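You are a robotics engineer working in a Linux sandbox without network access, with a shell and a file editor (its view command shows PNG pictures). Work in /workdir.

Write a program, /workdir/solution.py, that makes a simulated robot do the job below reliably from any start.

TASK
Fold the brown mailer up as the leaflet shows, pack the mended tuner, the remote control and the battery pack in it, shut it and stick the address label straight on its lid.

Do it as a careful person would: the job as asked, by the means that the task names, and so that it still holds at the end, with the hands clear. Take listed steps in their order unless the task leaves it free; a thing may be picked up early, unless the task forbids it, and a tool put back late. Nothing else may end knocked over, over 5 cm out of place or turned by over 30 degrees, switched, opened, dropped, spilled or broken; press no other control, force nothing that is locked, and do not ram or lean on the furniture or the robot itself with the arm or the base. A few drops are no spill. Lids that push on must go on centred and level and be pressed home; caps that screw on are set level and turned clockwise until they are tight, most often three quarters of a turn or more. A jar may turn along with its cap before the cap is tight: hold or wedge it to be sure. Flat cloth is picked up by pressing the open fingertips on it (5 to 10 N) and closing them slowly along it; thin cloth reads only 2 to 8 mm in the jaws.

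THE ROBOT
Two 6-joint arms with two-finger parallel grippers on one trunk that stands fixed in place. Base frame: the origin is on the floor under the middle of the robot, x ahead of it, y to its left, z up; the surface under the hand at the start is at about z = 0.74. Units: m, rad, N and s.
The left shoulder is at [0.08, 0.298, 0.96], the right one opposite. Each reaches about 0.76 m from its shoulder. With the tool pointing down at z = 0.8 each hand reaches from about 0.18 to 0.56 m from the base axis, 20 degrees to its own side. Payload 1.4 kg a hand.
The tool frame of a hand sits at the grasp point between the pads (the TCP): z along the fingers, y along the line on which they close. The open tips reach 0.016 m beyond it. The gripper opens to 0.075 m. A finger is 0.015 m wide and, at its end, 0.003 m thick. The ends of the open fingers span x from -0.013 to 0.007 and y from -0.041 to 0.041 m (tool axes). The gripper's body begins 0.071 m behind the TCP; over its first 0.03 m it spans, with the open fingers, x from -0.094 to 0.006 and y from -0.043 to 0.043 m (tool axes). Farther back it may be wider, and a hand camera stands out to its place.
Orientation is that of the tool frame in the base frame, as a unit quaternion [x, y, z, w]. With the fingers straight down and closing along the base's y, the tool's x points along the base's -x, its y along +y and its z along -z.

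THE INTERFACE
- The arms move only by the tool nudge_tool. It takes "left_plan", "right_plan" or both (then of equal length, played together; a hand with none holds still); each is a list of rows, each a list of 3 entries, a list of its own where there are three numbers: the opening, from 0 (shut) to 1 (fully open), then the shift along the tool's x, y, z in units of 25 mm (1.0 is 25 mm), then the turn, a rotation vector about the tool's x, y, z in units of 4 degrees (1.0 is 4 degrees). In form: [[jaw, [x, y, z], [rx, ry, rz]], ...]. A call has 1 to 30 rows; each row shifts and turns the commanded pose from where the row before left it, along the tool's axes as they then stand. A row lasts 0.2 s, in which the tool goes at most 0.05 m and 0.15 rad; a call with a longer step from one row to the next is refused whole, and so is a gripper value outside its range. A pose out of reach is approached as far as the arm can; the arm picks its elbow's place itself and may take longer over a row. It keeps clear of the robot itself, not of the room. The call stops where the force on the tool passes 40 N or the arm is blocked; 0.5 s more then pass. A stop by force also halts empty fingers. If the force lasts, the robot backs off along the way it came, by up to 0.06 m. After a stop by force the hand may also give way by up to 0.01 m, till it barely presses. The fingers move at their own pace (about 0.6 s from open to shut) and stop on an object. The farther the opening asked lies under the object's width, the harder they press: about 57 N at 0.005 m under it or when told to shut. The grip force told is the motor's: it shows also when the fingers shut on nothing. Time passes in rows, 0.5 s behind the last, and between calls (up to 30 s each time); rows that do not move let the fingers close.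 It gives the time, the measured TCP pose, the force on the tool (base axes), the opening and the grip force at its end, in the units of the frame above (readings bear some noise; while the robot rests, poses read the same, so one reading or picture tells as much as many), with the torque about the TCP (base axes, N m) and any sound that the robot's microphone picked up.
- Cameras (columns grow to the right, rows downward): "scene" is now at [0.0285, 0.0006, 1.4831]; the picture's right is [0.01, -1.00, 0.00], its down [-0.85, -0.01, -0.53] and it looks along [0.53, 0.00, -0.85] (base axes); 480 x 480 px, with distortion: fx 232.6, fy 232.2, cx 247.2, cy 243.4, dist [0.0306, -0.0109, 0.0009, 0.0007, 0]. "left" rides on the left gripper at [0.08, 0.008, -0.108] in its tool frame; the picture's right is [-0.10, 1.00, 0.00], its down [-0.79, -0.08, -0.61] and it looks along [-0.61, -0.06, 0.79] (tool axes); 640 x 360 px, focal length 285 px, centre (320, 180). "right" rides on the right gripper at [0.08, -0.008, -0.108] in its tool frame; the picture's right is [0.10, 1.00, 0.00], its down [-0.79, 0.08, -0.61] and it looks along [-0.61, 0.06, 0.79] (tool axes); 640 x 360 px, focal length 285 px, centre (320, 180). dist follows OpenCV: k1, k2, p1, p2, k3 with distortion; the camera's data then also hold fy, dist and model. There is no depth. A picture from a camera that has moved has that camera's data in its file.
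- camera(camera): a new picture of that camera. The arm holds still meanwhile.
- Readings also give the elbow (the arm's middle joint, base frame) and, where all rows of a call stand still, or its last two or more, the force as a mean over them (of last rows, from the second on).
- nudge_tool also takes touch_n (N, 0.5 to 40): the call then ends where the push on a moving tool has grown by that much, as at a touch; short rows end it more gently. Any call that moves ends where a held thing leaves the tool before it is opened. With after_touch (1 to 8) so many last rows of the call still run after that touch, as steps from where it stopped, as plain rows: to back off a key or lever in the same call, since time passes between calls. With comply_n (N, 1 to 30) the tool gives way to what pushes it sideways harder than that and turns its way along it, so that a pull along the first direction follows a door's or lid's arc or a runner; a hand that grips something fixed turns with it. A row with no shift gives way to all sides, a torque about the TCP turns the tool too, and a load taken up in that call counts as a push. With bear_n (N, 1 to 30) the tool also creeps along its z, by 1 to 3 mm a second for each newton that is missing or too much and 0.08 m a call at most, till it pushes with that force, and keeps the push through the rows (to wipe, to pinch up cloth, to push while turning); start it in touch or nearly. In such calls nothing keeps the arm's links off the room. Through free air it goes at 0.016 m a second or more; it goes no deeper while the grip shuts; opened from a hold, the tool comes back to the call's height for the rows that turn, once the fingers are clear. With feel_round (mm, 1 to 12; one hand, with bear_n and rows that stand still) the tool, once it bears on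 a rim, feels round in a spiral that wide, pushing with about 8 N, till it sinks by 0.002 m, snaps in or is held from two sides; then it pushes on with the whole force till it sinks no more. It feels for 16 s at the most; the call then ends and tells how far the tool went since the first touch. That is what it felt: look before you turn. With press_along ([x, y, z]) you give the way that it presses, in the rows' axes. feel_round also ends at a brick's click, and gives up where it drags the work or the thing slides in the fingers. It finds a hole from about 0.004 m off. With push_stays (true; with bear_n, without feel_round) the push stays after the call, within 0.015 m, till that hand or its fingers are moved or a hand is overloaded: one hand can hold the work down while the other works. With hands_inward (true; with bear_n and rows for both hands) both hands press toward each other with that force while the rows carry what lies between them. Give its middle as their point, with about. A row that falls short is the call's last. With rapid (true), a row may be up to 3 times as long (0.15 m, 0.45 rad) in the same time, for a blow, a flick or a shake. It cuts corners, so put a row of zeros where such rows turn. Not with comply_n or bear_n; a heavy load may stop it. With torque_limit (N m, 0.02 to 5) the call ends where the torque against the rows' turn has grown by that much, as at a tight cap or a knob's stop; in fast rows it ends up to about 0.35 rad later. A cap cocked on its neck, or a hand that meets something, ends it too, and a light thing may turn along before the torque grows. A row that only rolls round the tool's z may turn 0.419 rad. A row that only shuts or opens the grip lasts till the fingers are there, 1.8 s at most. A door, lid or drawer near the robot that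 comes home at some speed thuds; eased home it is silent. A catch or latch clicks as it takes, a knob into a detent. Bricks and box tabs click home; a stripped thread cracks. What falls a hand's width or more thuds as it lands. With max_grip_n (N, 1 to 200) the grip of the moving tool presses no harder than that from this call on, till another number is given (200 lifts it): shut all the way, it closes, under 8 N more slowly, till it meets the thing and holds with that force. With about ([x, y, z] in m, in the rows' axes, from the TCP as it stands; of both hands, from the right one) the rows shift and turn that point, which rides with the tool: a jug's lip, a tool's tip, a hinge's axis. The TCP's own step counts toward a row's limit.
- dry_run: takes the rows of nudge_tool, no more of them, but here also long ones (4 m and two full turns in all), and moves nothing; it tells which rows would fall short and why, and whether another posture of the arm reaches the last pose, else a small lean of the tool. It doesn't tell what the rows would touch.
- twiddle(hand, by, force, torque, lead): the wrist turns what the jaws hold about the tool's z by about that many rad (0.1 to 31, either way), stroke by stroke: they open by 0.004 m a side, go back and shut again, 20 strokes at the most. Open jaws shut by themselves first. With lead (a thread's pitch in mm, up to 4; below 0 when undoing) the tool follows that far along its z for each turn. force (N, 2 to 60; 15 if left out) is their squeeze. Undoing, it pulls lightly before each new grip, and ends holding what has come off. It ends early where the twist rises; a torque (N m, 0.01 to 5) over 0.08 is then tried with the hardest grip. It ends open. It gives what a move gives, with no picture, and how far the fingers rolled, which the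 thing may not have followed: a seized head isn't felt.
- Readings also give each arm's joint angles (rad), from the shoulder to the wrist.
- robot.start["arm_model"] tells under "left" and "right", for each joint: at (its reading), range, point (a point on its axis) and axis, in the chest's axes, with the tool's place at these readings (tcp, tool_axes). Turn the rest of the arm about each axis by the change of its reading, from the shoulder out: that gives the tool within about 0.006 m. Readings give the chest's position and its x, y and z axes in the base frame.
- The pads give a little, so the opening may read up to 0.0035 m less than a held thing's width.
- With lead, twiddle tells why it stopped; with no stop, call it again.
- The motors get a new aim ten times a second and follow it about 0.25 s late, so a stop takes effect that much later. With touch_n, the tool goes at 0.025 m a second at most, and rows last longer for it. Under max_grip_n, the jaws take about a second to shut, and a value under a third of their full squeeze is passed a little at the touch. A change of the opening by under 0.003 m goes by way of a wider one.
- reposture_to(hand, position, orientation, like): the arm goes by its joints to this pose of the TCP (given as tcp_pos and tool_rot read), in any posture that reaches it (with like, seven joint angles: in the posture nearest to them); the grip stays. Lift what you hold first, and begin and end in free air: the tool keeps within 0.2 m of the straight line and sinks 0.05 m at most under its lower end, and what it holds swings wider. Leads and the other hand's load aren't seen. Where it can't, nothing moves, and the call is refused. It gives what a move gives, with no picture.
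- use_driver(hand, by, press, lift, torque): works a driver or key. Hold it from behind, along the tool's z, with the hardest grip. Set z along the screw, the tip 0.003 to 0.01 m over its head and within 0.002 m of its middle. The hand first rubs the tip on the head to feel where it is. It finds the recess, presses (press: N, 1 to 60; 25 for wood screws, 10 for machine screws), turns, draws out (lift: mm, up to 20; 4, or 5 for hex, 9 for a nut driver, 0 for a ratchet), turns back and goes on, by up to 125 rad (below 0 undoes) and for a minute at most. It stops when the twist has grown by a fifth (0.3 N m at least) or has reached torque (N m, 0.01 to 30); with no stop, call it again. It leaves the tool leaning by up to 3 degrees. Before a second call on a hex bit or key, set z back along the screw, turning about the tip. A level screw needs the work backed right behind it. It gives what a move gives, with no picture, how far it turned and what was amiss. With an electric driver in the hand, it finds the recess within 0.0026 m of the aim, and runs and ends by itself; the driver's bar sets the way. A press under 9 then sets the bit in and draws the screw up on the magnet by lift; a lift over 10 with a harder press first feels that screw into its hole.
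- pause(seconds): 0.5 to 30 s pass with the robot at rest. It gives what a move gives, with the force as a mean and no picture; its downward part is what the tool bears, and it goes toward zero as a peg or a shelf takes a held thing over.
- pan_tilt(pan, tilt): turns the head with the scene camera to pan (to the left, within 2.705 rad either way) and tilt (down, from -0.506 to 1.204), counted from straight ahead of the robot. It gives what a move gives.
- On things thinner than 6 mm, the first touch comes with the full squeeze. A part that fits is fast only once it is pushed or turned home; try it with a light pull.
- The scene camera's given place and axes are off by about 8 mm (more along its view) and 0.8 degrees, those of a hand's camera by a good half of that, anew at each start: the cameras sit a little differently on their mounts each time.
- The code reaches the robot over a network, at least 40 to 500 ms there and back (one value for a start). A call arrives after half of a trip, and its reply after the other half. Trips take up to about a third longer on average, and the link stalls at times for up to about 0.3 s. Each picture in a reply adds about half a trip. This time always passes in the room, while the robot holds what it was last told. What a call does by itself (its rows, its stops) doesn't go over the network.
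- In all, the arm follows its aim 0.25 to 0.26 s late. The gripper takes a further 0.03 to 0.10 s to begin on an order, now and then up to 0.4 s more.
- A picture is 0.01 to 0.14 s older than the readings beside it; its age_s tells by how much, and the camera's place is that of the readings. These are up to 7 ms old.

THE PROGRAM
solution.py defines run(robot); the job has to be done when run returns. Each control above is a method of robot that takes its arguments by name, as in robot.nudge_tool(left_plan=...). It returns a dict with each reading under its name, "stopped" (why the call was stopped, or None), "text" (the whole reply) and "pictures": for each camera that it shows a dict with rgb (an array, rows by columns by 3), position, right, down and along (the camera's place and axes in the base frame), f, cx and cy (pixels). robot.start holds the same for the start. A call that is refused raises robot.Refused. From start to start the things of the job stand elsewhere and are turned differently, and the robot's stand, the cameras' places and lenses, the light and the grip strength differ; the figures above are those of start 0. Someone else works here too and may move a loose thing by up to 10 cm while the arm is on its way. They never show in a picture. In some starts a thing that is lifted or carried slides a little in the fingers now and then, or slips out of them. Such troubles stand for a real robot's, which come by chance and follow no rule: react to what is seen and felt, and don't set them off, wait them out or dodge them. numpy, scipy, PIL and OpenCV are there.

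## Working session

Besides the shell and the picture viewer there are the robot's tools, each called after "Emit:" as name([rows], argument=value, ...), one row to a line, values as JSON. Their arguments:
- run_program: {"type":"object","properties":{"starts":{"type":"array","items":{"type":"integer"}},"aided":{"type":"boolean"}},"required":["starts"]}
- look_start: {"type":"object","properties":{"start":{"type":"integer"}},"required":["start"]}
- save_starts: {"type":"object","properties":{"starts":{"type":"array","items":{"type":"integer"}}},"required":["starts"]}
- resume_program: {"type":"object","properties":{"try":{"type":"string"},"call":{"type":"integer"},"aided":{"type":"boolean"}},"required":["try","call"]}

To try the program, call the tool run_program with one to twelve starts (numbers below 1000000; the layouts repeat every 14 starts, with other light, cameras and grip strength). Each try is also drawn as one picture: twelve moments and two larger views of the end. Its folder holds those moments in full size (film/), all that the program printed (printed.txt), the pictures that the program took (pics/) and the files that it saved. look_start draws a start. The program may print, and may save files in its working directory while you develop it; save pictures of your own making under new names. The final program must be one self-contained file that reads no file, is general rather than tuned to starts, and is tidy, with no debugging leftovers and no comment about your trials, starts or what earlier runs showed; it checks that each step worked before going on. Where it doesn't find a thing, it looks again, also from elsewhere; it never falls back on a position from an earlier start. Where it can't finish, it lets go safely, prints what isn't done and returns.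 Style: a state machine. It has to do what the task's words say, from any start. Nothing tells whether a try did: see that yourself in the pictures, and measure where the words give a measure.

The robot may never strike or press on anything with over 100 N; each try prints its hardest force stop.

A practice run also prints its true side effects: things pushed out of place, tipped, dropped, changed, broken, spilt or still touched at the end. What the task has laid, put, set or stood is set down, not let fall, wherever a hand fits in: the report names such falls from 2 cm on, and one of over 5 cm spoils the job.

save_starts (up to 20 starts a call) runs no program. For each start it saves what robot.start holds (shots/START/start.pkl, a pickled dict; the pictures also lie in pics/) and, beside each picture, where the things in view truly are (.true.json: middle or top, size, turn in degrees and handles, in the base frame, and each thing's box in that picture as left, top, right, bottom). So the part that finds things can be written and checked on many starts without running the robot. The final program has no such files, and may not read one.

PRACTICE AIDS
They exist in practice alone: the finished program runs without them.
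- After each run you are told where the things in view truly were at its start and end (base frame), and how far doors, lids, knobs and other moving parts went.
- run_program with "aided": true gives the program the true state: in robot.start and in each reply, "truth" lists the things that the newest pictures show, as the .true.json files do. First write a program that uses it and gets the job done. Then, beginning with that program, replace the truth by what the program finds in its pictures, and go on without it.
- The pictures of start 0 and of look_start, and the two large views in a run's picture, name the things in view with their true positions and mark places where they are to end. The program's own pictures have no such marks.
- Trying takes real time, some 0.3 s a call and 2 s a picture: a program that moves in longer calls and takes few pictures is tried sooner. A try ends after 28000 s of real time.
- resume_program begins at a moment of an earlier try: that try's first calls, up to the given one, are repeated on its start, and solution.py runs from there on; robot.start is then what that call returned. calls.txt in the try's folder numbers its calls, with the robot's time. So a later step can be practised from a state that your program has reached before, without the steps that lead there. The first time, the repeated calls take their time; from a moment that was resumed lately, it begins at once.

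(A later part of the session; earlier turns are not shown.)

```bash
cd /workdir; cat src/a_motion.py
```

```text
import re

import cv2
import numpy as np
from scipy import ndimage
from scipy.optimize import least_squares
from scipy.spatial.transform import Rotation

# ---------------------------------------------------------------- geometry

X, Y, Z = np.eye(3)
HANDS = ("left", "right")
DOWN = np.diag([-1.0, 1.0, -1.0])
TIP = np.array([0.0, 0.0, 0.016])  # end of the fingers in the tool frame
JAW_MAX = 0.075


def vec(*v):
    return np.array(v, float)


def unit(v):
    return np.asarray(v, float) / np.linalg.norm(v)


def expm(w):
    return cv2.Rodrigues(np.asarray(w, float))[0]


def logm(R):
    return Rotation.from_matrix(R).as_rotvec()


def rot(axis, deg):
    return expm(unit(axis) * np.radians(deg))


def sind(deg):
    return np.sin(np.radians(deg))


def cosd(deg):
    return np.cos(np.radians(deg))


def wrap(deg, period=360.0):
    return (deg + period / 2) % period - period / 2


def ori(yaw=0.0, pitch=0.0, roll=0.0):
    """Fingers down, leaned by pitch toward the heading yaw, then rolled about themselves."""
    return rot(Z, yaw) @ rot(Y, -pitch) @ DOWN @ rot(Z, roll)


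def corners(low, high):
    return np.stack(np.meshgrid(*zip(low, high)), -1).reshape(-1, len(low))


def rod(a, b, radius):
    """Points that span a rod with round ends."""
    ball = radius * np.array([unit(np.subtract(way, 1)) for way in np.ndindex(3, 3, 3) if way != (1, 1, 1)])
    return np.vstack([a + ball, b + ball])


def newton_step(misses, x, size=1e-5):
    """One Gauss-Newton step toward the least squares of misses(x)."""
    r = misses(x)
    J = np.array([misses(x + size * e) - r for e in np.eye(len(x))]).T / size
    return x - np.linalg.lstsq(J, r, rcond=None)[0]


class Failed(Exception):
    """A step did not work."""


def require(condition, otherwise):
    if not condition:
        raise Failed(otherwise)


# ---------------------------------------------------------------- arms

JOINTS = [0, 1, 3, 4, 5, 6]
STIFFNESS = vec(80, 80, 80, 10, 10, 10)  # N m / rad
LAG = vec(0, 0, 0, 0.45, 0.45, 0.45)  # rows by which the wrist follows later than the arm
PLAY = np.radians([0.22, 0.09, 0.0, 0.04, 0.09, 0.08])  # by which a link trails its motor
# An arm's errors: link angles minus motor readings (6), shift of the tool (3), shift and turn of the camera's mount (6).
ERROR_GUESS = np.r_[np.radians([0.0, 0.0, 0.4, 0.0, 0.0, 0.0]), np.zeros(9)]
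ERROR_SPREAD = np.r_[np.radians([0.5, 0.5, 0.5, 3.0, 3.0, 3.0]), [0.002] * 3, [0.004] * 3, [0.008] * 3]
MIDDLE_POSTURE = vec(0.0, 0.55, 1.5, 0.9, 1.57, 0.0)
LIMIT_MARGIN = 0.10
MOST_STRAIN = vec(0.098, 0.28)  # m, rad; a hand that trails its aim by much more counts as blocked
WRIST, CAMERA = vec(-0.044, 0, -0.185), vec(0.08, 0, -0.124)  # from the fingertips, in the tool's axes
FINGER = (((0.007, 0), (-0.007, 0), (-0.04, 0.037), (-0.06, 0.051), (-0.06, 0.085), (0.007, 0.085)),  # x and depth behind the tip
          ((-0.06, 0.051), (-0.094, 0.062), (-0.094, 0.085), (-0.06, 0.085)))


class Pose:
    """Where the fingertips are to be, the opening, and the force that they are to exert."""

    def __init__(self, p, R, jaw=0.0, push=(0, 0, 0)):
        self.p, self.R, self.jaw, self.push = np.array(p, float), R, jaw, np.array(push, float)

    def but(self, by=(0, 0, 0), jaw=None, push=(0, 0, 0)):
        return Pose(self.p + by, self.R, self.jaw if jaw is None else jaw, push)

    def toward(self, other, s):
        return Pose(self.p + s * (other.p - self.p), self.R @ expm(s * logm(self.R.T @ other.R)),
                    self.jaw + s * (other.jaw - self.jaw), self.push + s * (other.push - self.push))


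class Arm:
    def __init__(self, start, hand):
        model, chest = start["arm_model"][hand], np.array(start["chest position"])
        self.hand = hand
        self.side = 1 if hand == "left" else -1
        self.q0 = np.array(model["at"])[JOINTS]
        self.limits = np.array(model["range"])[JOINTS] + [LIMIT_MARGIN, -LIMIT_MARGIN]
        self.limits[2, 0] = 0.42  # the elbow stays bent
        self.points = np.array(model["point"])[JOINTS] + chest
        self.axes = np.array([unit(model["axis"][j]) for j in JOINTS])
        self.R0 = Rotation.from_matrix(np.array(model["tool_axes"]).T).as_matrix()
        self.p0 = np.array(model["tcp"]) + chest + self.R0 @ TIP
        self.read(start)
        self.sent = Pose(self.p0 - self.R0 @ TIP, self.R0, self.width)
        self.way = np.zeros(6)
        self.set_errors(ERROR_GUESS)
        self.miss = 0.0
        self.q_goal = self.drawn = self.q.copy()
        self.goal = Pose(*self.true_fk(self.q)[:2], self.width)

    def read(self, reply):
        self.q = np.array(reply[self.hand + "_joint angles"])[JOINTS]
        self.width = reply[self.hand + "_gripper_width"]
        self.force = np.array(reply[self.hand + "_ft_force"])

    def aim_is_reading(self, reply):
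        self.sent = Pose(reply[self.hand + "_tcp_pos"], Rotation.from_quat(reply[self.hand + "_tool_rot"]).as_matrix(), self.sent.jaw)

    def chain(self, q):
        """Fingertip place and tool axes, and a point and the direction of each joint's axis."""
        R, t = np.eye(3), np.zeros(3)
        points, axes = np.zeros((6, 3)), np.zeros((6, 3))
        for i in range(6):
            points[i], axes[i] = R @ self.points[i] + t, R @ self.axes[i]
            R = R @ expm(self.axes[i] * (q[i] - self.q0[i]))
            t = points[i] - R @ self.points[i]
        return R @ self.p0 + t, R @ self.R0, points, axes

    def fk(self, q):
        """Fingertip place, tool axes and Jacobian as the robot itself reckons them."""
        p, R, points, axes = self.chain(q)
        a, r = axes.T, (p - points).T
        return p, R, np.concatenate([a[[1, 2, 0]] * r[[2, 0, 1]] - a[[2, 0, 1]] * r[[1, 2, 0]], a])

    def set_errors(self, errors):
        self.errors, self.offset, self.mount = errors, errors[:6], errors[9:]
        self.shift = errors[6:9] + self.fk(MIDDLE_POSTURE)[0] - self.fk(MIDDLE_POSTURE + self.offset)[0]

    def true_fk(self, q):
        p, R, J = self.fk(q + self.offset)
        return p + self.shift, R, J

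    def solve(self, p, R, q=None):
        """Joint readings that bring the fingertips to a pose, and by how much they miss it."""
        q = (self.q_goal if q is None else q).copy()
        weight = vec(1, 1, 1, 0.1, 0.1, 0.1)
        for _ in range(60):
            pc, Rc, J = self.true_fk(q)
            e = weight * np.r_[p - pc, logm(R @ Rc.T)]
            J = weight[:, None] * J
            dq = np.linalg.solve(J.T @ J + 2e-5 * np.eye(6), J.T @ e)
            stuck = ((q <= self.limits[:, 0]) & (dq < 0)) | ((q >= self.limits[:, 1]) & (dq > 0))
            if stuck.any():
                J[:, stuck] = 0
                dq = np.linalg.solve(J.T @ J + 2e-5 * np.eye(6), J.T @ e)
            if np.abs(dq).max() < 1e-4:
                break
            q = np.clip(q + dq * min(1.0, 0.3 / np.abs(dq).max()), *self.limits.T)
        return q, np.linalg.norm(e)

    def reaches(self, pose):
        """Whether the hand can take a pose, clear of the beam that carries the arms."""
        wrist, camera = pose.p + pose.R @ WRIST, pose.p + pose.R @ CAMERA
        return wrist[0] > 0.215 and camera[0] > 0.19 and self.solve(pose.p, pose.R, self.facing(pose.p))[1] < 0.001

    def facing(self, p):
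        """The middle posture, turned toward a point."""
        return MIDDLE_POSTURE + np.radians([self.bearing(p), 0, 0, 0, 0, 0])

    def bearing(self, p):
        return np.degrees(np.arctan2(p[1] - self.points[0, 1], p[0] - self.points[0, 0]))

    def friction(self, q):
        """How far each joint trails its aim (rad); the shoulder's share grows with its load."""
        shoulder = np.clip(0.0165 + 0.016 * np.sin(q[1]), 0.010, 0.031)
        return vec(0.005, shoulder, 0.0175, 0.015, 0.0125, 0.0125) + PLAY

    @property
    def now(self):
        return Pose(*self.true_fk(self.q - PLAY * self.way)[:2], self.goal.jaw)

    def parts(self):
        """The arm as it stands, as convex clouds of points."""
        p, R, points, axes = self.chain(self.q + self.offset)
        wrist = p + R @ WRIST
        shoulder, elbow, forearm = [point + axes[3] * (axes[3] @ (wrist - point)) for point in points[1:4]]
        hand = [[(x, s * (self.width / 2 + thick), -d) for x, d in profile for thick in (0, 0.003 + 0.28 * d)] for s in (1, -1) for profile in FINGER]
        hand += [corners((-0.096, -0.05, -0.125), (0.008, 0.05, -0.075)), rod(WRIST, vec(-0.044, 0, -0.13), 0.036),
                 rod(vec(-0.02, 0, -0.138), CAMERA, 0.014), rod(CAMERA, CAMERA + [0.01, 0, -0.015], 0.028)]
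        parts = [p + np.array(part) @ R.T for part in hand]
        parts += [rod(wrist, wrist + self.side * 0.07 * axes[4], 0.042), rod(wrist, forearm, 0.048), rod(forearm, elbow, 0.05), rod(elbow, shoulder, 0.06)]
        return [part + self.shift for part in parts]

    def aims(self, poses, lead):
        """Aims for a run of poses; each joint's aim leads by its friction and by the push asked for."""
        aims = []
        if not self.goal.push.any():
            self.drawn = self.q - PLAY * self.way
        for pose in poses:
            q, miss = self.solve(pose.p, pose.R)
            self.miss = max(self.miss, miss)
            J = self.fk(q)[2]
            give = J[:3].T @ pose.push / STIFFNESS
            give /= max(1.0, *np.linalg.norm((J @ give).reshape(2, 3), axis=1) / MOST_STRAIN)
            change = q + 0.2 * give - self.drawn
            moving = np.abs(change) > 0.002
            self.way = np.where(moving, np.sign(change), self.way)
            self.drawn = self.drawn + change * moving
            aim = np.clip(q + lead * self.way * self.friction(q) + give + LAG * (q - self.q_goal), *(self.limits + [-0.03, 0.03]).T)
            p, R, _ = self.fk(aim)
            aims.append(Pose(p - R @ TIP, R, pose.jaw))
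            self.q_goal, self.goal = q, pose
        return aims

    def row(self, aim):
        shift = self.sent.R.T @ (aim.p - self.sent.p)
        turn = np.degrees(logm(self.sent.R.T @ aim.R))
        self.sent = aim
        return [float(np.clip(aim.jaw / JAW_MAX, 0, 1)), (shift / 0.025).tolist(), (turn / 4).tolist()]


def between(first, keys, shift, turn, load=np.inf):
    """Fills in steps between keys, each {arm: Pose}, so that none is longer than the bounds."""
    last, steps = dict(first), []
    for key in keys:
        n = 1
        for arm, pose in key.items():
            was = last[arm]
            size = max(np.linalg.norm(pose.p - was.p) / shift, np.linalg.norm(logm(was.R.T @ pose.R)) / turn,
                       np.linalg.norm(pose.push - was.push) / load)
            n = max(n, int(np.ceil(size - 1e-6)))
        steps += [{arm: was.toward(key.get(arm, was), i / n) for arm, was in last.items()} for i in range(1, n + 1)]
        last.update(key)
    return steps


class Body:
    def __init__(self, robot):
        self.robot = robot
        self.arms = {hand: Arm(robot.start, hand) for hand in HANDS}
        self.left, self.right = self.arms["left"], self.arms["right"]
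        self.both = (self.left, self.right)
        self.reply = robot.start
        self.clicks, self.still = 0, False

    def other(self, arm):
        return self.right if arm is self.left else self.left

    def take(self, reply):
        self.reply = reply
        self.clicks += sum(line.count("click") for line in reply["text"].splitlines() if line.startswith("heard"))
        for arm in self.arms.values():
            arm.read(reply)
            if "commanded pose is now the measured one" in reply["text"]:
                arm.aim_is_reading(reply)
        for arm in self.arms.values():
            if arm.hand + " hand out of reach" in reply["text"]:
                self.agree_on_aim(arm)

    def agree_on_aim(self, arm):
        """After a row has fallen short the robot's aim is unknown: it is set to where the hand is."""
        arm.aim_is_reading(self.reply)
        try:
            self.take(self.robot.reposture_to(hand=arm.hand, position=self.reply[arm.hand + "_tcp_pos"],
                                              orientation=self.reply[arm.hand + "_tool_rot"], like=self.reply[arm.hand + "_joint angles"]))
        except self.robot.Refused as refusal:
            print("The hand's aim could not be set:", refusal)

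    def move(self, *keys, speed=0.12, rest=1, lead=1.0, **options):
        """Goes through keys, each {arm: Pose}; the arms of one key arrive together."""
        arms = [arm for arm in self.arms.values() if any(arm in key for key in keys)]
        steps = between({arm: arm.goal for arm in arms}, keys, 0.2 * speed, min(0.1, 0.02 + speed), min(2.5, 40 * speed))
        steps += steps[-1:] * rest
        for i in range(0, len(steps), 26):
            aims = zip(*[arm.aims([step[arm] for step in steps[i:i + 26]], lead) for arm in arms])
            self.play([dict(zip(arms, aim)) for aim in aims], options)

    def settle(self):
        """Waits till the arms have stopped swinging."""
        for _ in range(5):
            if self.still:
                return
            before = [arm.q for arm in self.both]
            self.take(self.robot.pause(seconds=0.5))
            self.still = np.allclose(before, [arm.q for arm in self.both], atol=0.0065)

    def catch_up(self, arms, within=0.004):
        """Hands that friction has held back pull harder, till they are level with their goals."""
        for _ in range(3):
            behind = {arm: (arm.goal.p - arm.now.p) * [1, 1, 0] for arm in arms}
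            if max(np.linalg.norm(lag) for lag in behind.values()) < within:
                return
            self.move({arm: arm.goal.but(push=arm.goal.push + np.clip(170 * lag, -3, 3)) for arm, lag in behind.items()}, speed=0.03)

    def grip(self, arms, jaw, force=200, rest=3):
        """Sets the opening of some hands, which otherwise go on as they are."""
        self.move({arm: arm.goal.but(jaw=jaw, push=arm.goal.push) for arm in arms}, rest=rest, max_grip_n=force)

    def play(self, aims, options):
        """Sends aims as rows. A stop because the fingers lost touch is passed over; any other one fails the step."""
        self.still = False
        while aims:
            before = {arm: arm.sent for arm in self.arms.values()}
            aims = between({arm: arm.sent for arm in aims[0]}, aims, 0.049, 0.148)
            plans = {arm.hand + "_plan": [arm.row(aim[arm]) for aim in aims[:30]] for arm in aims[0]}
            self.take(self.robot.nudge_tool(**plans, **options))
            stop = re.search(r"stopped in row (\d+).*left the tool", self.reply["text"])
            if stop:
                aims = [{**before, **aim} for aim in aims[int(stop[1]) - 1:]]
            elif self.reply["stopped"]:
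                for arm in self.arms.values():
                    arm.q_goal, arm.goal = arm.q.copy(), arm.now
                raise Failed("the arms were stopped: " + str(self.reply["stopped"]))
            else:
                aims = aims[30:]
```

```bash
cd /workdir; cat src/b_cam.py src/c_blank.py src/d_mailer.py
```

```text
# ---------------------------------------------------------------- pictures

class View:
    """A picture with its camera; p and R (columns right, down, along) may be corrected afterwards."""
    doubt = (0.008, 0.012)  # m, rad by which they may be off

    def __init__(self, picture):
        self.rgb = np.asarray(picture["rgb"], np.uint8)
        self.p = np.array(picture["position"], float)
        self.R = Rotation.from_matrix(np.array([picture[k] for k in ("right", "down", "along")]).T).as_matrix()
        self.f = vec(picture["f"], picture.get("fy", picture["f"]))
        self.c = vec(picture["cx"], picture["cy"]) - 0.5
        self.dist = np.array(picture.get("dist", np.zeros(5)), float)
        self.size = self.rgb.shape[1::-1]

    def project(self, points, p=None, R=None):
        local = (np.asarray(points) - (self.p if p is None else p)) @ (self.R if R is None else R)
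        depth = np.maximum(local[..., 2], 1e-3)
        x, y = np.clip(local[..., 0] / depth, -50, 50), np.clip(local[..., 1] / depth, -50, 50)
        if self.dist.any():
            k1, k2, p1, p2, _ = self.dist
            r2 = np.minimum(x * x + y * y, 2.5)
            gain = 1 + r2 * (k1 + k2 * r2) + 2 * (p1 * y + p2 * x)
            x, y = x * gain + p2 * r2, y * gain + p1 * r2
        return np.stack([x * self.f[0] + self.c[0], y * self.f[1] + self.c[1]], -1)

    def rays(self, pixels):
        K = np.array([[self.f[0], 0, self.c[0]], [0, self.f[1], self.c[1]], [0, 0, 1]])
        xy = cv2.undistortPoints(np.asarray(pixels, float).reshape(-1, 1, 2), K, self.dist).reshape(-1, 2)
        return np.c_[xy, np.ones(len(xy))] @ self.R.T

    def on_level(self, pixels, z):
        rays = self.rays(pixels)
        return self.p + rays * ((z - self.p[2]) / rays[:, 2:])

    def inside(self, pixels, margin=0):
        return ((pixels >= margin) & (pixels <= np.array(self.size) - 1 - margin)).all(-1)

    def warp(self, points, image=None):
        """The picture's colours at a grid of points."""
        uv = self.project(points).astype(np.float32)
        return cv2.remap(self.rgb if image is None else image, uv[..., 0], uv[..., 1], cv2.INTER_LINEAR)


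# ---------------------------------------------------------------- the flat blank
# The mailer's own axes: u from the front wall to the lid, v to the left, origin under the middle of its floor.

CARD = 0.003
SLOT = 0.0045


def crease_list():
    """The creases, cuts and slots of the flat blank: two ends and the width of the dark band."""
    lines = [((u, -half), (u, half), 0.006) for u, half in ((-0.064, 0.096), (0.064, 0.096), (0.1377, 0.088), (0.262, 0.084))]
    for s in (1, -1):
        lines += [((-0.058, s * 0.103), (0.058, s * 0.103), 0.006), ((-0.056, s * 0.18), (0.056, s * 0.18), 0.012),
                  ((-0.126, s * 0.1002), (-0.072, s * 0.1002), 0.006), ((0.072, s * 0.1002), (0.126, s * 0.1002), 0.006),
                  ((0.146, s * 0.092), (0.254, s * 0.092), 0.006)]
        for t in (1, -1):
            lines += [((t * 0.0662, s * 0.11), (t * 0.0662, s * 0.154), 0.002), ((t * 0.022, s * 0.0968), (t * 0.045, s * 0.0968), SLOT)]
    return lines


def crease_pieces(length):
    """The creases cut in short pieces: middles, directions, widths."""
    pieces = []
    for a, b, width in crease_list():
        a, b = vec(*a, CARD), vec(*b, CARD)
        n = max(1, round(np.linalg.norm(b - a) / length))
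        pieces += [(a + (b - a) * (i + 0.5) / n, unit(b - a), width) for i in range(n)]
    return [np.array(column) for column in zip(*pieces)]


class Frame:
    def __init__(self, origin, yaw):
        self.o, self.yaw, self.R = np.array(origin, float), yaw, rot(Z, yaw)

    def out(self, points):
        return self.o + np.asarray(points, float) @ self.R.T

    def into(self, points):
        return (np.asarray(points, float) - self.o) @ self.R

    def toward(self, other, share):
        return Frame(self.o + share * (other.o - self.o), self.yaw + share * (other.yaw - self.yaw))


def brownness(rgb):
    """Where a picture shows card or wood."""
    r, g, b = cv2.GaussianBlur(rgb, (0, 0), 1.0).astype(np.float32).transpose(2, 0, 1) + 1
    return (r > 1.25 * b) & (r > 1.02 * g) & (g > 1.1 * b) & (r > 55)


def log_grey(view):
    """Log brightness; not a number where the picture is not brown."""
    grey = np.log(view.rgb.astype(np.float32) @ np.float32([0.35, 0.55, 0.1]) + 4)
    grey[~ndimage.binary_erosion(ndimage.binary_closing(brownness(view.rgb), iterations=3))] = np.nan
    return grey


def darkness_map(view, frame, us, vs, step):
    """Narrow dark bands, seen from above on a grid in a frame."""
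    u, v = np.meshgrid(np.arange(*us, step), np.arange(*vs, step), indexing="ij")
    points = frame.out(np.stack([u, v, np.full_like(u, CARD)], -1))
    grey = view.warp(points, log_grey(view))
    known = np.isfinite(grey) & view.inside(view.project(points), 2)
    grey, weight = np.where(known, grey, 0).astype(np.float32), known.astype(np.float32)

    def blur(size):
        return cv2.GaussianBlur(grey, (0, 0), size / step) / (cv2.GaussianBlur(weight, (0, 0), size / step) + 1e-6)

    return np.clip(blur(0.006) - blur(0.002), -0.03, 0.03) * weight


def match_creases(view, near, reach, turns):
    """The blank's frame by a search within reach of near, and how well the creases match there."""
    step, us, vs = 0.002, vec(-0.13, 0.28), vec(-0.2, 0.2)
    shape = (len(np.arange(*us, step)), len(np.arange(*vs, step)))
    drawn, card = np.zeros(shape, np.float32), np.zeros(shape, np.float32)

    def cell(p):
        return round((p[1] - vs[0]) / step), round((p[0] - us[0]) / step)

    for a, b, width in crease_list():
        cv2.line(drawn, cell(a), cell(b), 1.0, max(2, round(width / step) - 1))
    for a, b in (((-0.125, -0.14), (0.125, 0.14)), ((-0.055, -0.2), (0.055, 0.2)), ((0.1, -0.1), (0.28, 0.1))):
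        cv2.rectangle(card, cell(a), cell(b), 1.0, -1)
    pattern = (cv2.GaussianBlur(drawn, (0, 0), 1.2) - cv2.GaussianBlur(drawn, (0, 0), 3.5)) * card
    best = (-1.0, near)
    for turn in turns:
        frame = Frame(near.o, near.yaw + turn)
        dark = darkness_map(view, frame, us + [-reach, reach], vs + [-reach, reach], step)
        energy = cv2.matchTemplate(dark * dark, card, cv2.TM_CCORR) + 2e-5 * card.sum()
        score = cv2.matchTemplate(dark, pattern, cv2.TM_CCORR) / np.sqrt(energy * (pattern ** 2).sum())
        i, j = np.unravel_index(score.argmax(), score.shape)
        if score[i, j] > best[0]:
            best = (score[i, j], Frame(frame.out([i * step - reach, j * step - reach, 0]), frame.yaw))
    return best[1], best[0]


def find_creases(view, frame, reach, length=0.02):
    """Pieces of crease near where a frame puts them: their middles and directions, and the pixels where they are seen."""
    middles, ways, widths = crease_pieces(length)
    across = np.abs(np.cross(Z, ways))
    step = 0.0005
    offsets = np.arange(-reach - 0.024, reach + 0.0241, step)
    along = np.linspace(-0.45, 0.45, 15) * length
    points = frame.out(middles[:, None, None] + along[None, :, None, None] * ways[:, None, None]
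                       + offsets[None, None, :, None] * across[:, None, None])
    flat = points.reshape(-1, len(offsets), 3)
    grey = np.where(view.inside(view.project(flat), 2), view.warp(flat, log_grey(view)), np.nan)
    dips = []
    for width, profile in zip(widths, grey.reshape(points.shape[:3]).mean(1)):
        gap = round((0.5 * width + 0.002) / step)
        smooth = ndimage.gaussian_filter1d(profile, 0.2 * width / step, truncate=2)
        before, after = np.roll(smooth, gap) - smooth, np.roll(smooth, -gap) - smooth
        dip = np.nan_to_num((before + after) / 2 - 0.25 * np.maximum(np.abs(before - after) - 0.1, 0), nan=-1)
        dips.append(dip / 0.06 * (dip < 0.25) if width > 0.005 else dip / 0.1)
    dips = np.array(dips)
    guess = np.zeros(len(dips))
    if reach > 0.004:
        votes = np.clip(dips - 0.2, 0, np.where(widths > 0.005, 1, 2)[:, None])
        for axis in (0, 1):
            group = across[:, axis] > 0.5
            guess[group] = best_shear(votes[group], middles[group], offsets, reach)
    near = np.where(np.abs(offsets - guess[:, None]) <= min(reach, 0.004), dips, -1)
    rows, k = np.arange(len(near)), near.argmax(1).clip(1, len(offsets) - 2)
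    good = (near[rows, k] > 0.4) & (np.minimum(near[rows, k - 1], near[rows, k + 1]) > 0) & (widths != SLOT)
    return middles[good], ways[good], view.project(frame.out(middles + offsets[k, None] * across))[good]


def best_shear(votes, middles, offsets, reach):
    """The offsets, linear over the blank, that collect the most votes."""
    step = offsets[1] - offsets[0]
    weight = votes.max(1) + 1e-6
    places = middles[:, :2] - np.average(middles[:, :2], 0, weight)
    slopes = np.linspace(-1, 1, 17) * min(0.08, 4 * reach)
    a, b, c = np.meshgrid(slopes, slopes, np.arange(-reach, reach, 2 * step), indexing="ij")
    trials = np.c_[a.ravel(), b.ravel()] @ places.T + c.reshape(-1, 1)
    index = np.rint((trials - offsets[0]) / step).astype(int).clip(0, len(offsets) - 1)
    return trials[votes[np.arange(len(votes)), index].sum(1).argmax()]


def line_misses(view, frame, seen, p=None, R=None):
    """By how many pixels the seen pieces lie beside their lines."""
    middles, ways, pixels = seen
    a = view.project(frame.out(middles), p, R)
    d = view.project(frame.out(middles + 0.002 * ways), p, R) - a
    return (d[:, 0] * (pixels - a)[:, 1] - d[:, 1] * (pixels - a)[:, 0]) / (np.linalg.norm(d, axis=1) + 1e-9)


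def read_blank(view, frame):
    """Places a view's camera by the creases of the blank that it shows, and keeps those. Tells whether they agree well."""
    p, R = view.p, view.R

    def camera(x):
        return p + x[:3], expm(x[3:]) @ R

    x, shown = np.zeros(6), match_creases(view, frame, 0.04, np.arange(-8, 9, 2))[0]
    for reach in (0.012, 0.006, 0.004):
        seen, weights = find_creases(view, shown, reach), 1.0
        if len(seen[0]) < 12:
            return False
        for scale in (10.0, 4.0, 2.0, 1.5):
            x = newton_step(lambda x: np.r_[weights * line_misses(view, frame, seen, *camera(x)), x / np.repeat(view.doubt, 3)], x)
            missed = line_misses(view, frame, seen, *camera(x))
            weights = 1 / np.sqrt(1 + (missed / scale) ** 4)
        (view.p, view.R), shown = camera(x), frame
    fitting = np.abs(missed) < 2
    view.seen = [column[fitting] for column in seen]
    return fitting.sum() >= 20 and fitting.mean() > 0.75


# ---------------------------------------------------------------- the arms' true geometry

class HandView(View):
    """A hand camera's picture, placed by the arm's corrected geometry."""
    doubt = (0.015, 0.06)

    def __init__(self, picture, arm):
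        super().__init__(picture)
        p, R, _ = arm.fk(arm.q)
        self.arm, self.q, self.width = arm, arm.q - PLAY * arm.way, arm.width
        self.on_tool = R.T @ (self.p - p), R.T @ self.R
        self.place()

    def mounted(self):
        return self.on_tool[0] + self.arm.mount[:3], expm(self.arm.mount[3:]) @ self.on_tool[1]

    def place(self):
        p, R, _ = self.arm.true_fk(self.q)
        place, axes = self.mounted()
        self.p, self.R = p + R @ place, R @ axes


def finger_corners(width):
    return np.array([[0.0065, s * (width / 2 + 0.0012), 0.0] for s in (1, -1)])


def find_fingertips(views):
    """Pixels of the two fingers' corners, from pictures with the same opening."""
    view = views[0]
    grey = np.percentile([v.rgb[..., 0] for v in views], 70, axis=0).astype(np.float32)
    found = []
    for x, y in view.project(finger_corners(view.width), *view.mounted()).astype(int):
        patch = cv2.resize(grey[y - 20:y + 20, x - 20:x + 20], None, fx=4, fy=4, interpolation=cv2.INTER_CUBIC)
        labels, _ = ndimage.label(patch < (np.percentile(patch, 2) + np.percentile(patch, 70)) / 2)
        rows, columns = np.nonzero(labels == np.bincount(labels[labels > 0]).argmax())
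        top = rows < rows.min() + 6
        found.append((vec(columns[top].mean() + 0.5, rows.min()) / 4 - 0.5) + [x - 20, y - 20])
    return np.array(found)


def fit_arms(views, frame, tips):
    """Fits the arms' errors and the blank's frame to the creases and fingertips seen; gives the frame."""
    first = {view.arm: view for view in views}
    for view in views:
        view.place()

    def apply(x):
        for arm, errors in zip(first, x[3:].reshape(len(first), -1)):
            if not np.array_equal(errors, arm.errors):
                arm.set_errors(errors.copy())
                for view in views:
                    if view.arm is arm:
                        view.place()
        blank = Frame(frame.o + [x[0], x[1], 0], frame.yaw + np.degrees(x[2]))
        return blank, np.concatenate([line_misses(view, blank, view.seen) for view in views])

    def misses(x):
        out = [apply(x)[1] * weights, x[:3] / [0.03, 0.03, 0.05]]
        for arm, view in first.items():
            out.append((arm.errors - ERROR_GUESS) / ERROR_SPREAD)
            if arm in tips:
                out.append(2 * (view.project(finger_corners(view.width), *view.mounted()) - tips[arm]).ravel())
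        return np.concatenate(out)

    x, weights = np.concatenate([np.zeros(3)] + [arm.errors for arm in first]), 0.4
    for scale in (20.0, 4.0, 2.0, 1.5, 1.5):
        x = newton_step(misses, x)
        blank, missed = apply(x)
        weights = 0.4 / np.sqrt(1 + (missed / scale) ** 4)
    for arm in first:
        arm.goal = Pose(*arm.true_fk(arm.q_goal)[:2], arm.goal.jaw)
    return blank


# ---------------------------------------------------------------- the mailer as it folds

def panel_table():
    """Each panel's parent, hinge point, hinge axis and outline, all on the flat blank. Paired panels are (name, side)."""
    def both_sides(*half):
        return list(half) + [(u, -v) for u, v in half[::-1]]

    table = {"floor": (None, (0, 0), Y, both_sides((-0.064, 0.103), (0.064, 0.103))),
             "front": ("floor", (-0.064, 0), Y, both_sides((-0.064, 0.1005), (-0.137, 0.1005))),
             "back": ("floor", (0.064, 0), -Y, both_sides((0.064, 0.1005), (0.1377, 0.1005))),
             "lid": ("back", (0.1377, 0), -Y, both_sides((0.1377, 0.092), (0.262, 0.092))),
             "tuck": ("lid", (0.262, 0), -Y, both_sides((0.262, 0.088), (0.305, 0.088), (0.323, 0.08), (0.3295, 0.062)))}
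    for s in (1, -1):
        def add(name, parent, hinge, *outline):
            table[name, s] = (parent, (0, s * hinge), s * X, [(u, s * v) for u, v in outline])

        for name, t in (("front", -1), ("back", 1)):
            ear = (0.067, 0.1005), (0.067, 0.157), (0.071, 0.161), (0.119, 0.161), (0.133, 0.136), (0.1346, 0.1005)
            add(name + " ear", name, 0.1005, *[(t * u, v) for u, v in ear])
        add("outer", "floor", 0.103, (-0.0653, 0.103), (-0.0653, 0.1766), (0.0653, 0.1766), (0.0653, 0.103))
        add("top", ("outer", s), 0.1766, (-0.061, 0.1766), (-0.061, 0.1833), (0.061, 0.1833), (0.061, 0.1766))
        add("inner", ("top", s), 0.1833, (-0.061, 0.1833), (-0.058, 0.254), (0.058, 0.254), (0.061, 0.1833))
        add("wing", "lid", 0.092, (0.141, 0.092), (0.165, 0.132), (0.193, 0.157), (0.232, 0.157), (0.2554, 0.092))
    return {name: (parent, vec(*hinge, CARD / 2), axis, np.array([(u, v, CARD / 2) for u, v in outline]))
            for name, (parent, hinge, axis, outline) in table.items()}


PANELS = panel_table()


def placement(panel, folds):
    """The turn and shift that take a panel from the flat blank to where the folds (degrees by panel) put it."""
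    parent, hinge, axis, _ = PANELS[panel]
    if parent is None:
        return np.eye(3), np.zeros(3)
    R, t = placement(parent, folds)
    turn = rot(axis, folds.get(panel, 0.0))
    return R @ turn, t + R @ (hinge - turn @ hinge)


def folded(panel, folds, points):
    R, t = placement(panel, folds)
    return np.asarray(points, float) @ R.T + t


def crease_moment(deg, length):
    """The moment (N m) with which a crease of some length resists its first folding."""
    return 1.1 * length * np.clip(deg / 10, 0, 1)
```

```bash
cd /workdir; cat src/d_track.py src/e_bench.py src/z_machine.py
```

```text
# ---------------------------------------------------------------- following the mailer by its edges

SLAB = corners((0.0, -0.4, 0.88), (0.152, 0.4, 0.892))  # the beam that carries the arms
HINGED = list(PANELS)[1:]
DIRECTIONS = 12


def hangs_on(panel, hinge):
    return panel is not None and (panel == hinge or hangs_on(PANELS[panel][0], hinge))


def edge_table(spacing=0.007):
    """Points along each panel's outline, each with the piece of outline that it stands for; a hinge counts once."""
    table = {}
    for name in HINGED:
        outline = PANELS[name][3]
        hinges = [(hinge, axis) for parent, hinge, axis, _ in PANELS.values() if parent == name]
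        pieces = []
        for a, b in zip(outline, np.roll(outline, -1, 0)):
            n = int(np.linalg.norm(b - a) / spacing)
            if n > 1 and not any(np.linalg.norm(np.cross((a + b) / 2 - hinge, axis)) < 1e-4 for hinge, axis in hinges):
                pieces += [(a + (b - a) * (i + 0.5) / n, (b - a) / n) for i in range(n)]
        table[name] = np.array(pieces)
    return table


def edge_filter(angle):
    """An even and an odd filter for an edge of one direction, as one complex kernel."""
    y, x = np.mgrid[-5:6, -5:6]
    along, across = x * np.cos(angle) + y * np.sin(angle), y * np.cos(angle) - x * np.sin(angle)
    window, wave = np.exp(-0.5 * ((along / 3.5) ** 2 + (across / 1.2) ** 2)), np.exp(1.3j * across)
    return (window * (wave - np.average(wave, weights=window)) / window.sum()).astype(np.complex64)


EDGES = edge_table()
EDGE_TURNS_ON = np.array([[hangs_on(name, hinge) for hinge in HINGED] for name in HINGED for _ in EDGES[name]])
EDGE_FILTERS = [edge_filter(np.pi * k / DIRECTIONS) for k in range(DIRECTIONS)]


def grown(mask, radius):
    return cv2.dilate(mask.astype(np.uint8), cv2.getStructuringElement(cv2.MORPH_ELLIPSE, (2 * radius + 1,) * 2)) > 0


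def silhouette(view, parts):
    """Where convex parts lie in a picture."""
    mask = np.zeros(view.rgb.shape[:2], np.uint8)
    for part in parts:
        ahead = part[(part - view.p) @ view.R[:, 2] > 0.02]
        if len(ahead) > 2 and np.linalg.norm(part - view.p, axis=1).min() > 0.04:
            cv2.fillConvexPoly(mask, cv2.convexHull(view.project(ahead).round().astype(np.int32)), 1)
    return mask > 0


class Shape:
    """The edges of the mailer with given folds, in its own axes."""

    def __init__(self, folds):
        self.placed = {name: placement(name, folds) for name in PANELS}
        edges = np.concatenate([EDGES[name] @ self.placed[name][0].T + [self.placed[name][1], np.zeros(3)] for name in HINGED])
        self.points, self.pieces = edges[:, 0], edges[:, 1]

    def seen_from(self, eye, which):
        """The numbers of those among the edge points that no panel hides."""
        points = self.points[which]
        rays = (eye - points) / np.linalg.norm(eye - points, axis=1, keepdims=True)
        hidden = np.zeros(len(points), bool)
        for name, (R, t) in self.placed.items():
            starts, ways, outline = (points - t) @ R, rays @ R, PANELS[name][3]
            distance = (CARD / 2 - starts[:, 2]) / (ways[:, 2] + 1e-9)
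            inward = np.diff(outline, axis=0, append=outline[:1])[:, [1, 0, 2]] * [-1, 1, 0]
            sides = (starts + distance[:, None] * ways) @ inward.T > (outline * inward).sum(1)
            hidden |= (distance > 0.002) & (sides.all(1) | ~sides.any(1))
        return np.flatnonzero(which)[~hidden]

    def motions(self, k):
        """How edge points move for a millimetre along u and v, and for a degree of yaw and of each fold."""
        axes = np.array([Z] + [self.placed[name][0] @ PANELS[name][2] for name in HINGED])
        pivots = np.array([np.zeros(3)] + [self.placed[name][0] @ PANELS[name][1] + self.placed[name][1] for name in HINGED])
        turns = np.cross(np.radians(axes), self.points[k, None] - pivots) * np.c_[np.ones(len(k)), EDGE_TURNS_ON[k]][..., None]
        return np.concatenate([np.broadcast_to([0.001 * X, 0.001 * Y], (len(k), 2, 3)), turns], 1)


class EdgeMap:
    """How much each pixel of a picture speaks for an edge of card in each direction."""

    def __init__(self, view):
        self.view, self.scale = view, 0.5 if isinstance(view, HandView) else 1.0

        def small(image):
            return cv2.resize(image.astype(np.float32), None, fx=self.scale, fy=self.scale, interpolation=cv2.INTER_AREA)

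        grey = np.log(small(view.rgb) @ np.float32([0.3, 0.4, 0.3]) + 20)
        energy = np.array([cv2.filter2D(grey, -1, f.real.copy()) ** 2 + cv2.filter2D(grey, -1, f.imag.copy()) ** 2 for f in EDGE_FILTERS])
        self.open = ~grown(small(view.robot) > 0.3, 3)
        self.open[:2] = self.open[-2:] = self.open[:, :2] = self.open[:, -2:] = False
        card = grown(small(brownness(view.rgb) | (view.rgb.max(-1) < 70)) > 0.5, 2)
        self.strength = energy / (cv2.dilate(energy.max(0), np.ones((3, 3))) + FAINT ** 2) * (self.open & card)
        self.votes = np.array([cv2.GaussianBlur(s, (0, 0), BLUR) - BACK * cv2.blur(s, (15, 15)) for s in self.strength]) - self.open * np.where(card, ABSENT, 0.3).astype(np.float32)

    def pixels(self, points):
        return (self.view.project(points) + 0.5) * self.scale - 0.5

    def trace(self, frame, shape, which):
        """The edge points in view: their numbers, pixels, directions (rad) and weights."""
        k = shape.seen_from(frame.into(self.view.p), which)
        pixels = self.pixels(frame.out(shape.points[k]))
        piece = self.pixels(frame.out(shape.points[k] + shape.pieces[k])) - pixels
        near = self.view.inside(pixels / self.scale, -40) & ((frame.out(shape.points[k]) - self.view.p) @ self.view.R[:, 2] > 0.06)
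        return k[near], pixels[near], np.arctan2(piece[near, 1], piece[near, 0]), np.minimum(np.linalg.norm(piece[near], axis=1) / 3, 1)

    def at(self, layers, pixels, angles):
        x, y = [np.clip(pixels[..., i] + 0.5, 0, n - 1).astype(int) for i, n in enumerate(self.open.shape[::-1])]
        return layers[np.rint(angles * DIRECTIONS / np.pi).astype(int) % len(layers), y, x]

    def score(self, frame, shape, which, moves):
        """The votes for some of the edges, for each move (mm along u and v, degrees) of the mailer from a frame."""
        k, _, angles, weights = self.trace(frame, shape, which)
        turns, index = np.unique(moves[:, 2], return_inverse=True)
        turned = np.array([Frame(frame.o, frame.yaw + turn).out(shape.points[k]) for turn in turns], np.float32)
        shifts = (0.001 * moves[:, :2] @ frame.R.T[:2]).astype(np.float32)
        return self.at(self.votes, self.pixels(turned[index] + shifts[:, None]), angles) @ weights


FAINT, BLUR, BACK, ABSENT = 0.008, 1.0, 0.7, 0.03


def moved(frame, move):
    return Frame(frame.out([0.001 * move[0], 0.001 * move[1], 0]), frame.yaw + move[2])


def search_mailer(maps, frame, folds, loose):
    """Tries places near a frame and, for the best ones, all angles of the loose folds, given as {panel: degrees either way}."""
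    def turning_on(hinges):
        return EDGE_TURNS_ON[:, [HINGED.index(hinge) for hinge in hinges]].any(1)

    def score(trial, which):
        shape = Shape({**folds, **trial})
        return sum(edges.score(frame, shape, which, moves) for edges in maps)

    moves = np.mgrid[-21:22:3, -18:19:3, -9:10:1.5].reshape(3, -1).T
    sparse = np.arange(len(EDGE_TURNS_ON)) % 2 == 0
    total = 2 * score({}, ~turning_on(loose) & sparse) - PRIOR * np.linalg.norm(moves / [10, 10, 5], axis=1)
    best = np.argsort(-total)[:60]
    moves, total, folds = moves[best], total[best], dict(folds)
    for hinge, reach in loose.items():
        angles = folds[hinge] + np.linspace(-reach, reach, 17)
        scores = np.array([score({hinge: angle}, turning_on([hinge])) - abs(angle - folds[hinge]) / reach for angle in angles])
        total = total + scores.max(0)
        folds[hinge] = angles[scores[:, total.argmax()].argmax()]
    return moved(frame, moves[total.argmax()]), folds


def fit_mailer(maps, frame, folds):
    """Draws place and folds to the nearest edges seen. Gives them, and the share of the edges in view that were found."""
    offsets = np.arange(-3, 4)
    spread = np.r_[6, 6, 3, np.full(len(HINGED), FOLD_SPREAD), np.full(2 * len(maps), VIEW_SPREAD)]
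    state, n = np.zeros(len(spread)), 3 + len(HINGED)

    def result():
        return moved(frame, state[:3]), {name: folds[name] + change for name, change in zip(HINGED, state[3:n])}

    for reach in (2.5, 1.5, 1.2):
        place, shape = result()[0], Shape(result()[1])
        rows, misses, weights, in_view = [], [], [], 1e-6
        for i, edges in enumerate(maps):
            k, pixels, angles, weight = edges.trace(place, shape, np.ones(len(shape.points), bool))
            across = np.c_[-np.sin(angles), np.cos(angles)]
            J = np.zeros((len(k), len(state)))
            J[:, :n] = ((edges.pixels(place.out(shape.points[k, None] + shape.motions(k))) - pixels[:, None]) * across[:, None]).sum(-1)
            J[:, n + 2 * i:n + 2 * i + 2] = across
            pixels = pixels + state[n + 2 * i:n + 2 * i + 2]
            found = edges.at(edges.strength, pixels[:, None] + offsets[:, None] * across[:, None], angles[:, None]) * np.exp(-0.15 * (offsets / reach) ** 2)
            rows.append(J)
            misses.append(found ** 3 @ offsets / ((found ** 3).sum(1) + 1e-9) + J @ state)
            weights.append(weight * found.max(1) ** 2)
            in_view += weight @ edges.at(edges.open[None], pixels, angles)
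        J, misses, weights = map(np.concatenate, (rows, misses, weights))
        for _ in range(4):
            fitting = weights / (1 + (1.5 * (J @ state - misses) / reach) ** 4)
            state = np.linalg.solve(J.T * fitting @ J + NOISE * np.diag(spread ** -2.0), J.T * fitting @ misses)
    return *result(), fitting.sum() / in_view


PRIOR, FOLD_SPREAD, VIEW_SPREAD, NOISE = 1.5, 3.0, 0.5, 4.0


# ---------------------------------------------------------------- working at the mailer

TABLE = 0.74


class Bench(Body):
    def __init__(self, robot):
        super().__init__(robot)
        self.head, self.box, self.folds = None, None, dict.fromkeys(PANELS, 0.0)

    def parked(self, arm):
        return Pose([0.25, arm.side * 0.5, 0.95], ori(arm.side * 25), JAW_MAX)

    def park(self):
        self.move({arm: self.parked(arm) for arm in self.both}, speed=0.2)

    def look(self, arm=None):
        """A picture from a hand or from the head, with the robot's own parts marked."""
        self.settle()
        name = arm.hand if arm else "scene"
        picture = self.robot.camera(camera=name)["pictures"][name]
        view = HandView(picture, arm) if arm else View(picture)
        if self.head and not arm:
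            view.p, view.R = self.head
        grey = view.rgb[..., 0] < 1.5 * view.rgb[..., 2] + 10
        view.robot = grown(silhouette(view, [SLAB] + self.left.parts() + self.right.parts()), 8 if arm else 3) & grey
        return view

    def viewpoint(self, arm, target, turn, pitch, roll, distance):
        """A pose in which the hand's camera looks at a point, pitched no further than the arm needs."""
        for more in range(0, 60, 5):
            R = ori(arm.bearing(target) + arm.side * turn, pitch + more, arm.side * roll)
            pose = Pose(target - R @ (CAMERA + distance * unit([-0.61, 0, 0.79])), R, JAW_MAX)
            pose.p += [max(0, 0.2 - (pose.p + R @ CAMERA)[0], 0.22 - (pose.p + R @ WRIST)[0]), 0, max(0, target[2] + 0.05 - pose.p[2])]
            if arm.reaches(pose):
                break
        return pose

    def find_blank(self):
        """The head looks for the flat blank; gives its picture."""
        self.park()
        for pan, tilt in ((0.0, 1.05), (0.15, 1.15), (-0.15, 0.95)):
            self.take(self.robot.pan_tilt(pan=pan, tilt=tilt))
            self.head, self.still = None, False
            view = self.look()
            self.box = match_creases(view, Frame([0.35, 0, TABLE], 0), 0.2, np.arange(-50, 51, 2))[0]
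            if read_blank(view, self.box):
                return view
        raise Failed("the flat mailer is not to be seen")

    def measure_arms(self):
        """Each hand's camera looks at the blank from several sides, which tells where the fingers truly are."""
        read, tips = [], {}
        for arm in self.both:
            views, nearer = [], min(0, 0.4 * arm.side * self.box.o[1]) * vec(1, -arm.side, 0)
            for u, v, *outlook in ((0.0, 0.0, 15, -15, -10, 0.26), (0.01, 0.03, -25, 5, 20, 0.22), (0.03, 0.0, 5, -10, 70, 0.22),
                                   (0.0, -0.05, 5, 20, 0, 0.23), (0.11, 0.02, 25, 0, -20, 0.24), (0.02, 0.08, 30, -10, -40, 0.21)):
                self.move({arm: self.viewpoint(arm, self.box.out([u, arm.side * v, 0]) + nearer, *outlook)}, speed=0.18)
                views.append(self.look(arm))
                if read_blank(views[-1], self.box):
                    read.append(views[-1])
                    self.box = fit_arms([view for view in read if view.arm is arm], self.box, {})
            tips[arm] = find_fingertips(views)
            self.move({arm: arm.goal.but(by=0.08 * Z)}, {arm: self.parked(arm)}, speed=0.2)
        require(read, "the hands' cameras do not find the mailer")
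        self.box = fit_arms(read, self.box, tips)
        agreeing = [view.arm for view in read if np.median(np.abs(line_misses(view, self.box, view.seen))) < 3]
        require(min(map(agreeing.count, self.both)) >= 5, "the hands' pictures of the mailer do not agree")

    def locate(self, *loose):
        pass

    # -- poses and small skills

    def at(self, p, R, jaw=0.0, push=(0, 0, 0), finger=0):
        """A pose given in the mailer's axes; with finger 1 or -1, p is the place of that fingertip."""
        R = self.box.R @ R
        return Pose(self.box.out(p) - finger * jaw / 2 * R[:, 1], R, jaw, self.box.R @ vec(*push))

    def on(self, panel, folds, p, R, jaw=0.0, push=(0, 0, 0), finger=0):
        """A pose given on the flat blank, carried along with a panel."""
        turn, shift = placement(panel, folds)
        return self.at(turn @ vec(*p) + shift, turn @ R, jaw, turn @ vec(*push), finger)

    def hold_down(self, arm, pose, force):
        self.move({arm: pose.but(0.012 * Z)}, speed=0.15)
        self.move({arm: pose}, speed=0.025)
        self.move({arm: pose.but(push=-force * Z)})

    def let_up(self, arm, height=0.03):
        self.move({arm: arm.goal.but()}, {arm: arm.goal.but(height * Z)})

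    def let_go(self, arms, jaw):
        """Hands ease off where they are and open."""
        self.move({arm: arm.now for arm in arms}, lead=0)
        self.move({arm: arm.goal.but(jaw=jaw) for arm in arms}, rest=3, lead=0, max_grip_n=200)

    def lies_at(self, goal, distance=0.012, angle=4):
        return np.linalg.norm(goal.o - self.box.o) < distance and abs(goal.yaw - self.box.yaw) < angle

    def slide(self, arms, goal):
        """Hands that have hold of the mailer slide it to a frame."""
        start = self.box
        grips = {arm: (start.into(arm.goal.p), start.R.T @ arm.goal.R, arm.goal.jaw) for arm in arms}
        keys = []
        for share in np.linspace(0.2, 1, 5):
            self.box = start.toward(goal, share)
            keys.append({arm: self.at(*grip) for arm, grip in grips.items()})
        self.move(*keys, speed=0.07)

    def bear_on(self, arm, force):
        """A hand that has hold of the mailer presses it on the table."""
        self.move({arm: arm.goal.but(push=-0.6 * force * Z)}, speed=0.04)
        self.move({arm: arm.goal.but(arm.now.p - arm.goal.p, push=-force * Z)})

    def drag(self, goal, u, v, z):
        """Both hands press on the mailer, one each side of its middle, and slide it to a frame."""
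        def spot(arm, share):
            return self.box.toward(goal, share).out([u, arm.side * v, z])

        def hands(share, up=0.0, down=0.0, pull=0.0):
            return {arm: Pose(spot(arm, share) + up * Z, ori(-arm.side * 60, 24), 0.0,
                              pull * unit(spot(arm, share + 0.01) - spot(arm, share)) - down * Z) for arm in self.both}

        for _ in range(3):
            if self.lies_at(goal):
                return
            self.move(hands(0, 0.06), speed=0.2)
            self.locate()
            self.move(hands(0, 0.012))
            self.move(hands(0), hands(0, down=4), speed=0.025)
            self.move(*[hands(share, down=4, pull=2) for share in np.linspace(0, 1, 6)], speed=0.06)
            self.catch_up(self.both)
            self.move(hands(1), hands(1, 0.07))
            self.box = goal
            self.locate()
        require(self.lies_at(goal, 0.02, 7), "the mailer could not be slid into place")


class Job(Sides):
    def survey(self):
        self.find_blank()
        self.measure_arms()
        self.choose_places()
        return "square_blank"
```

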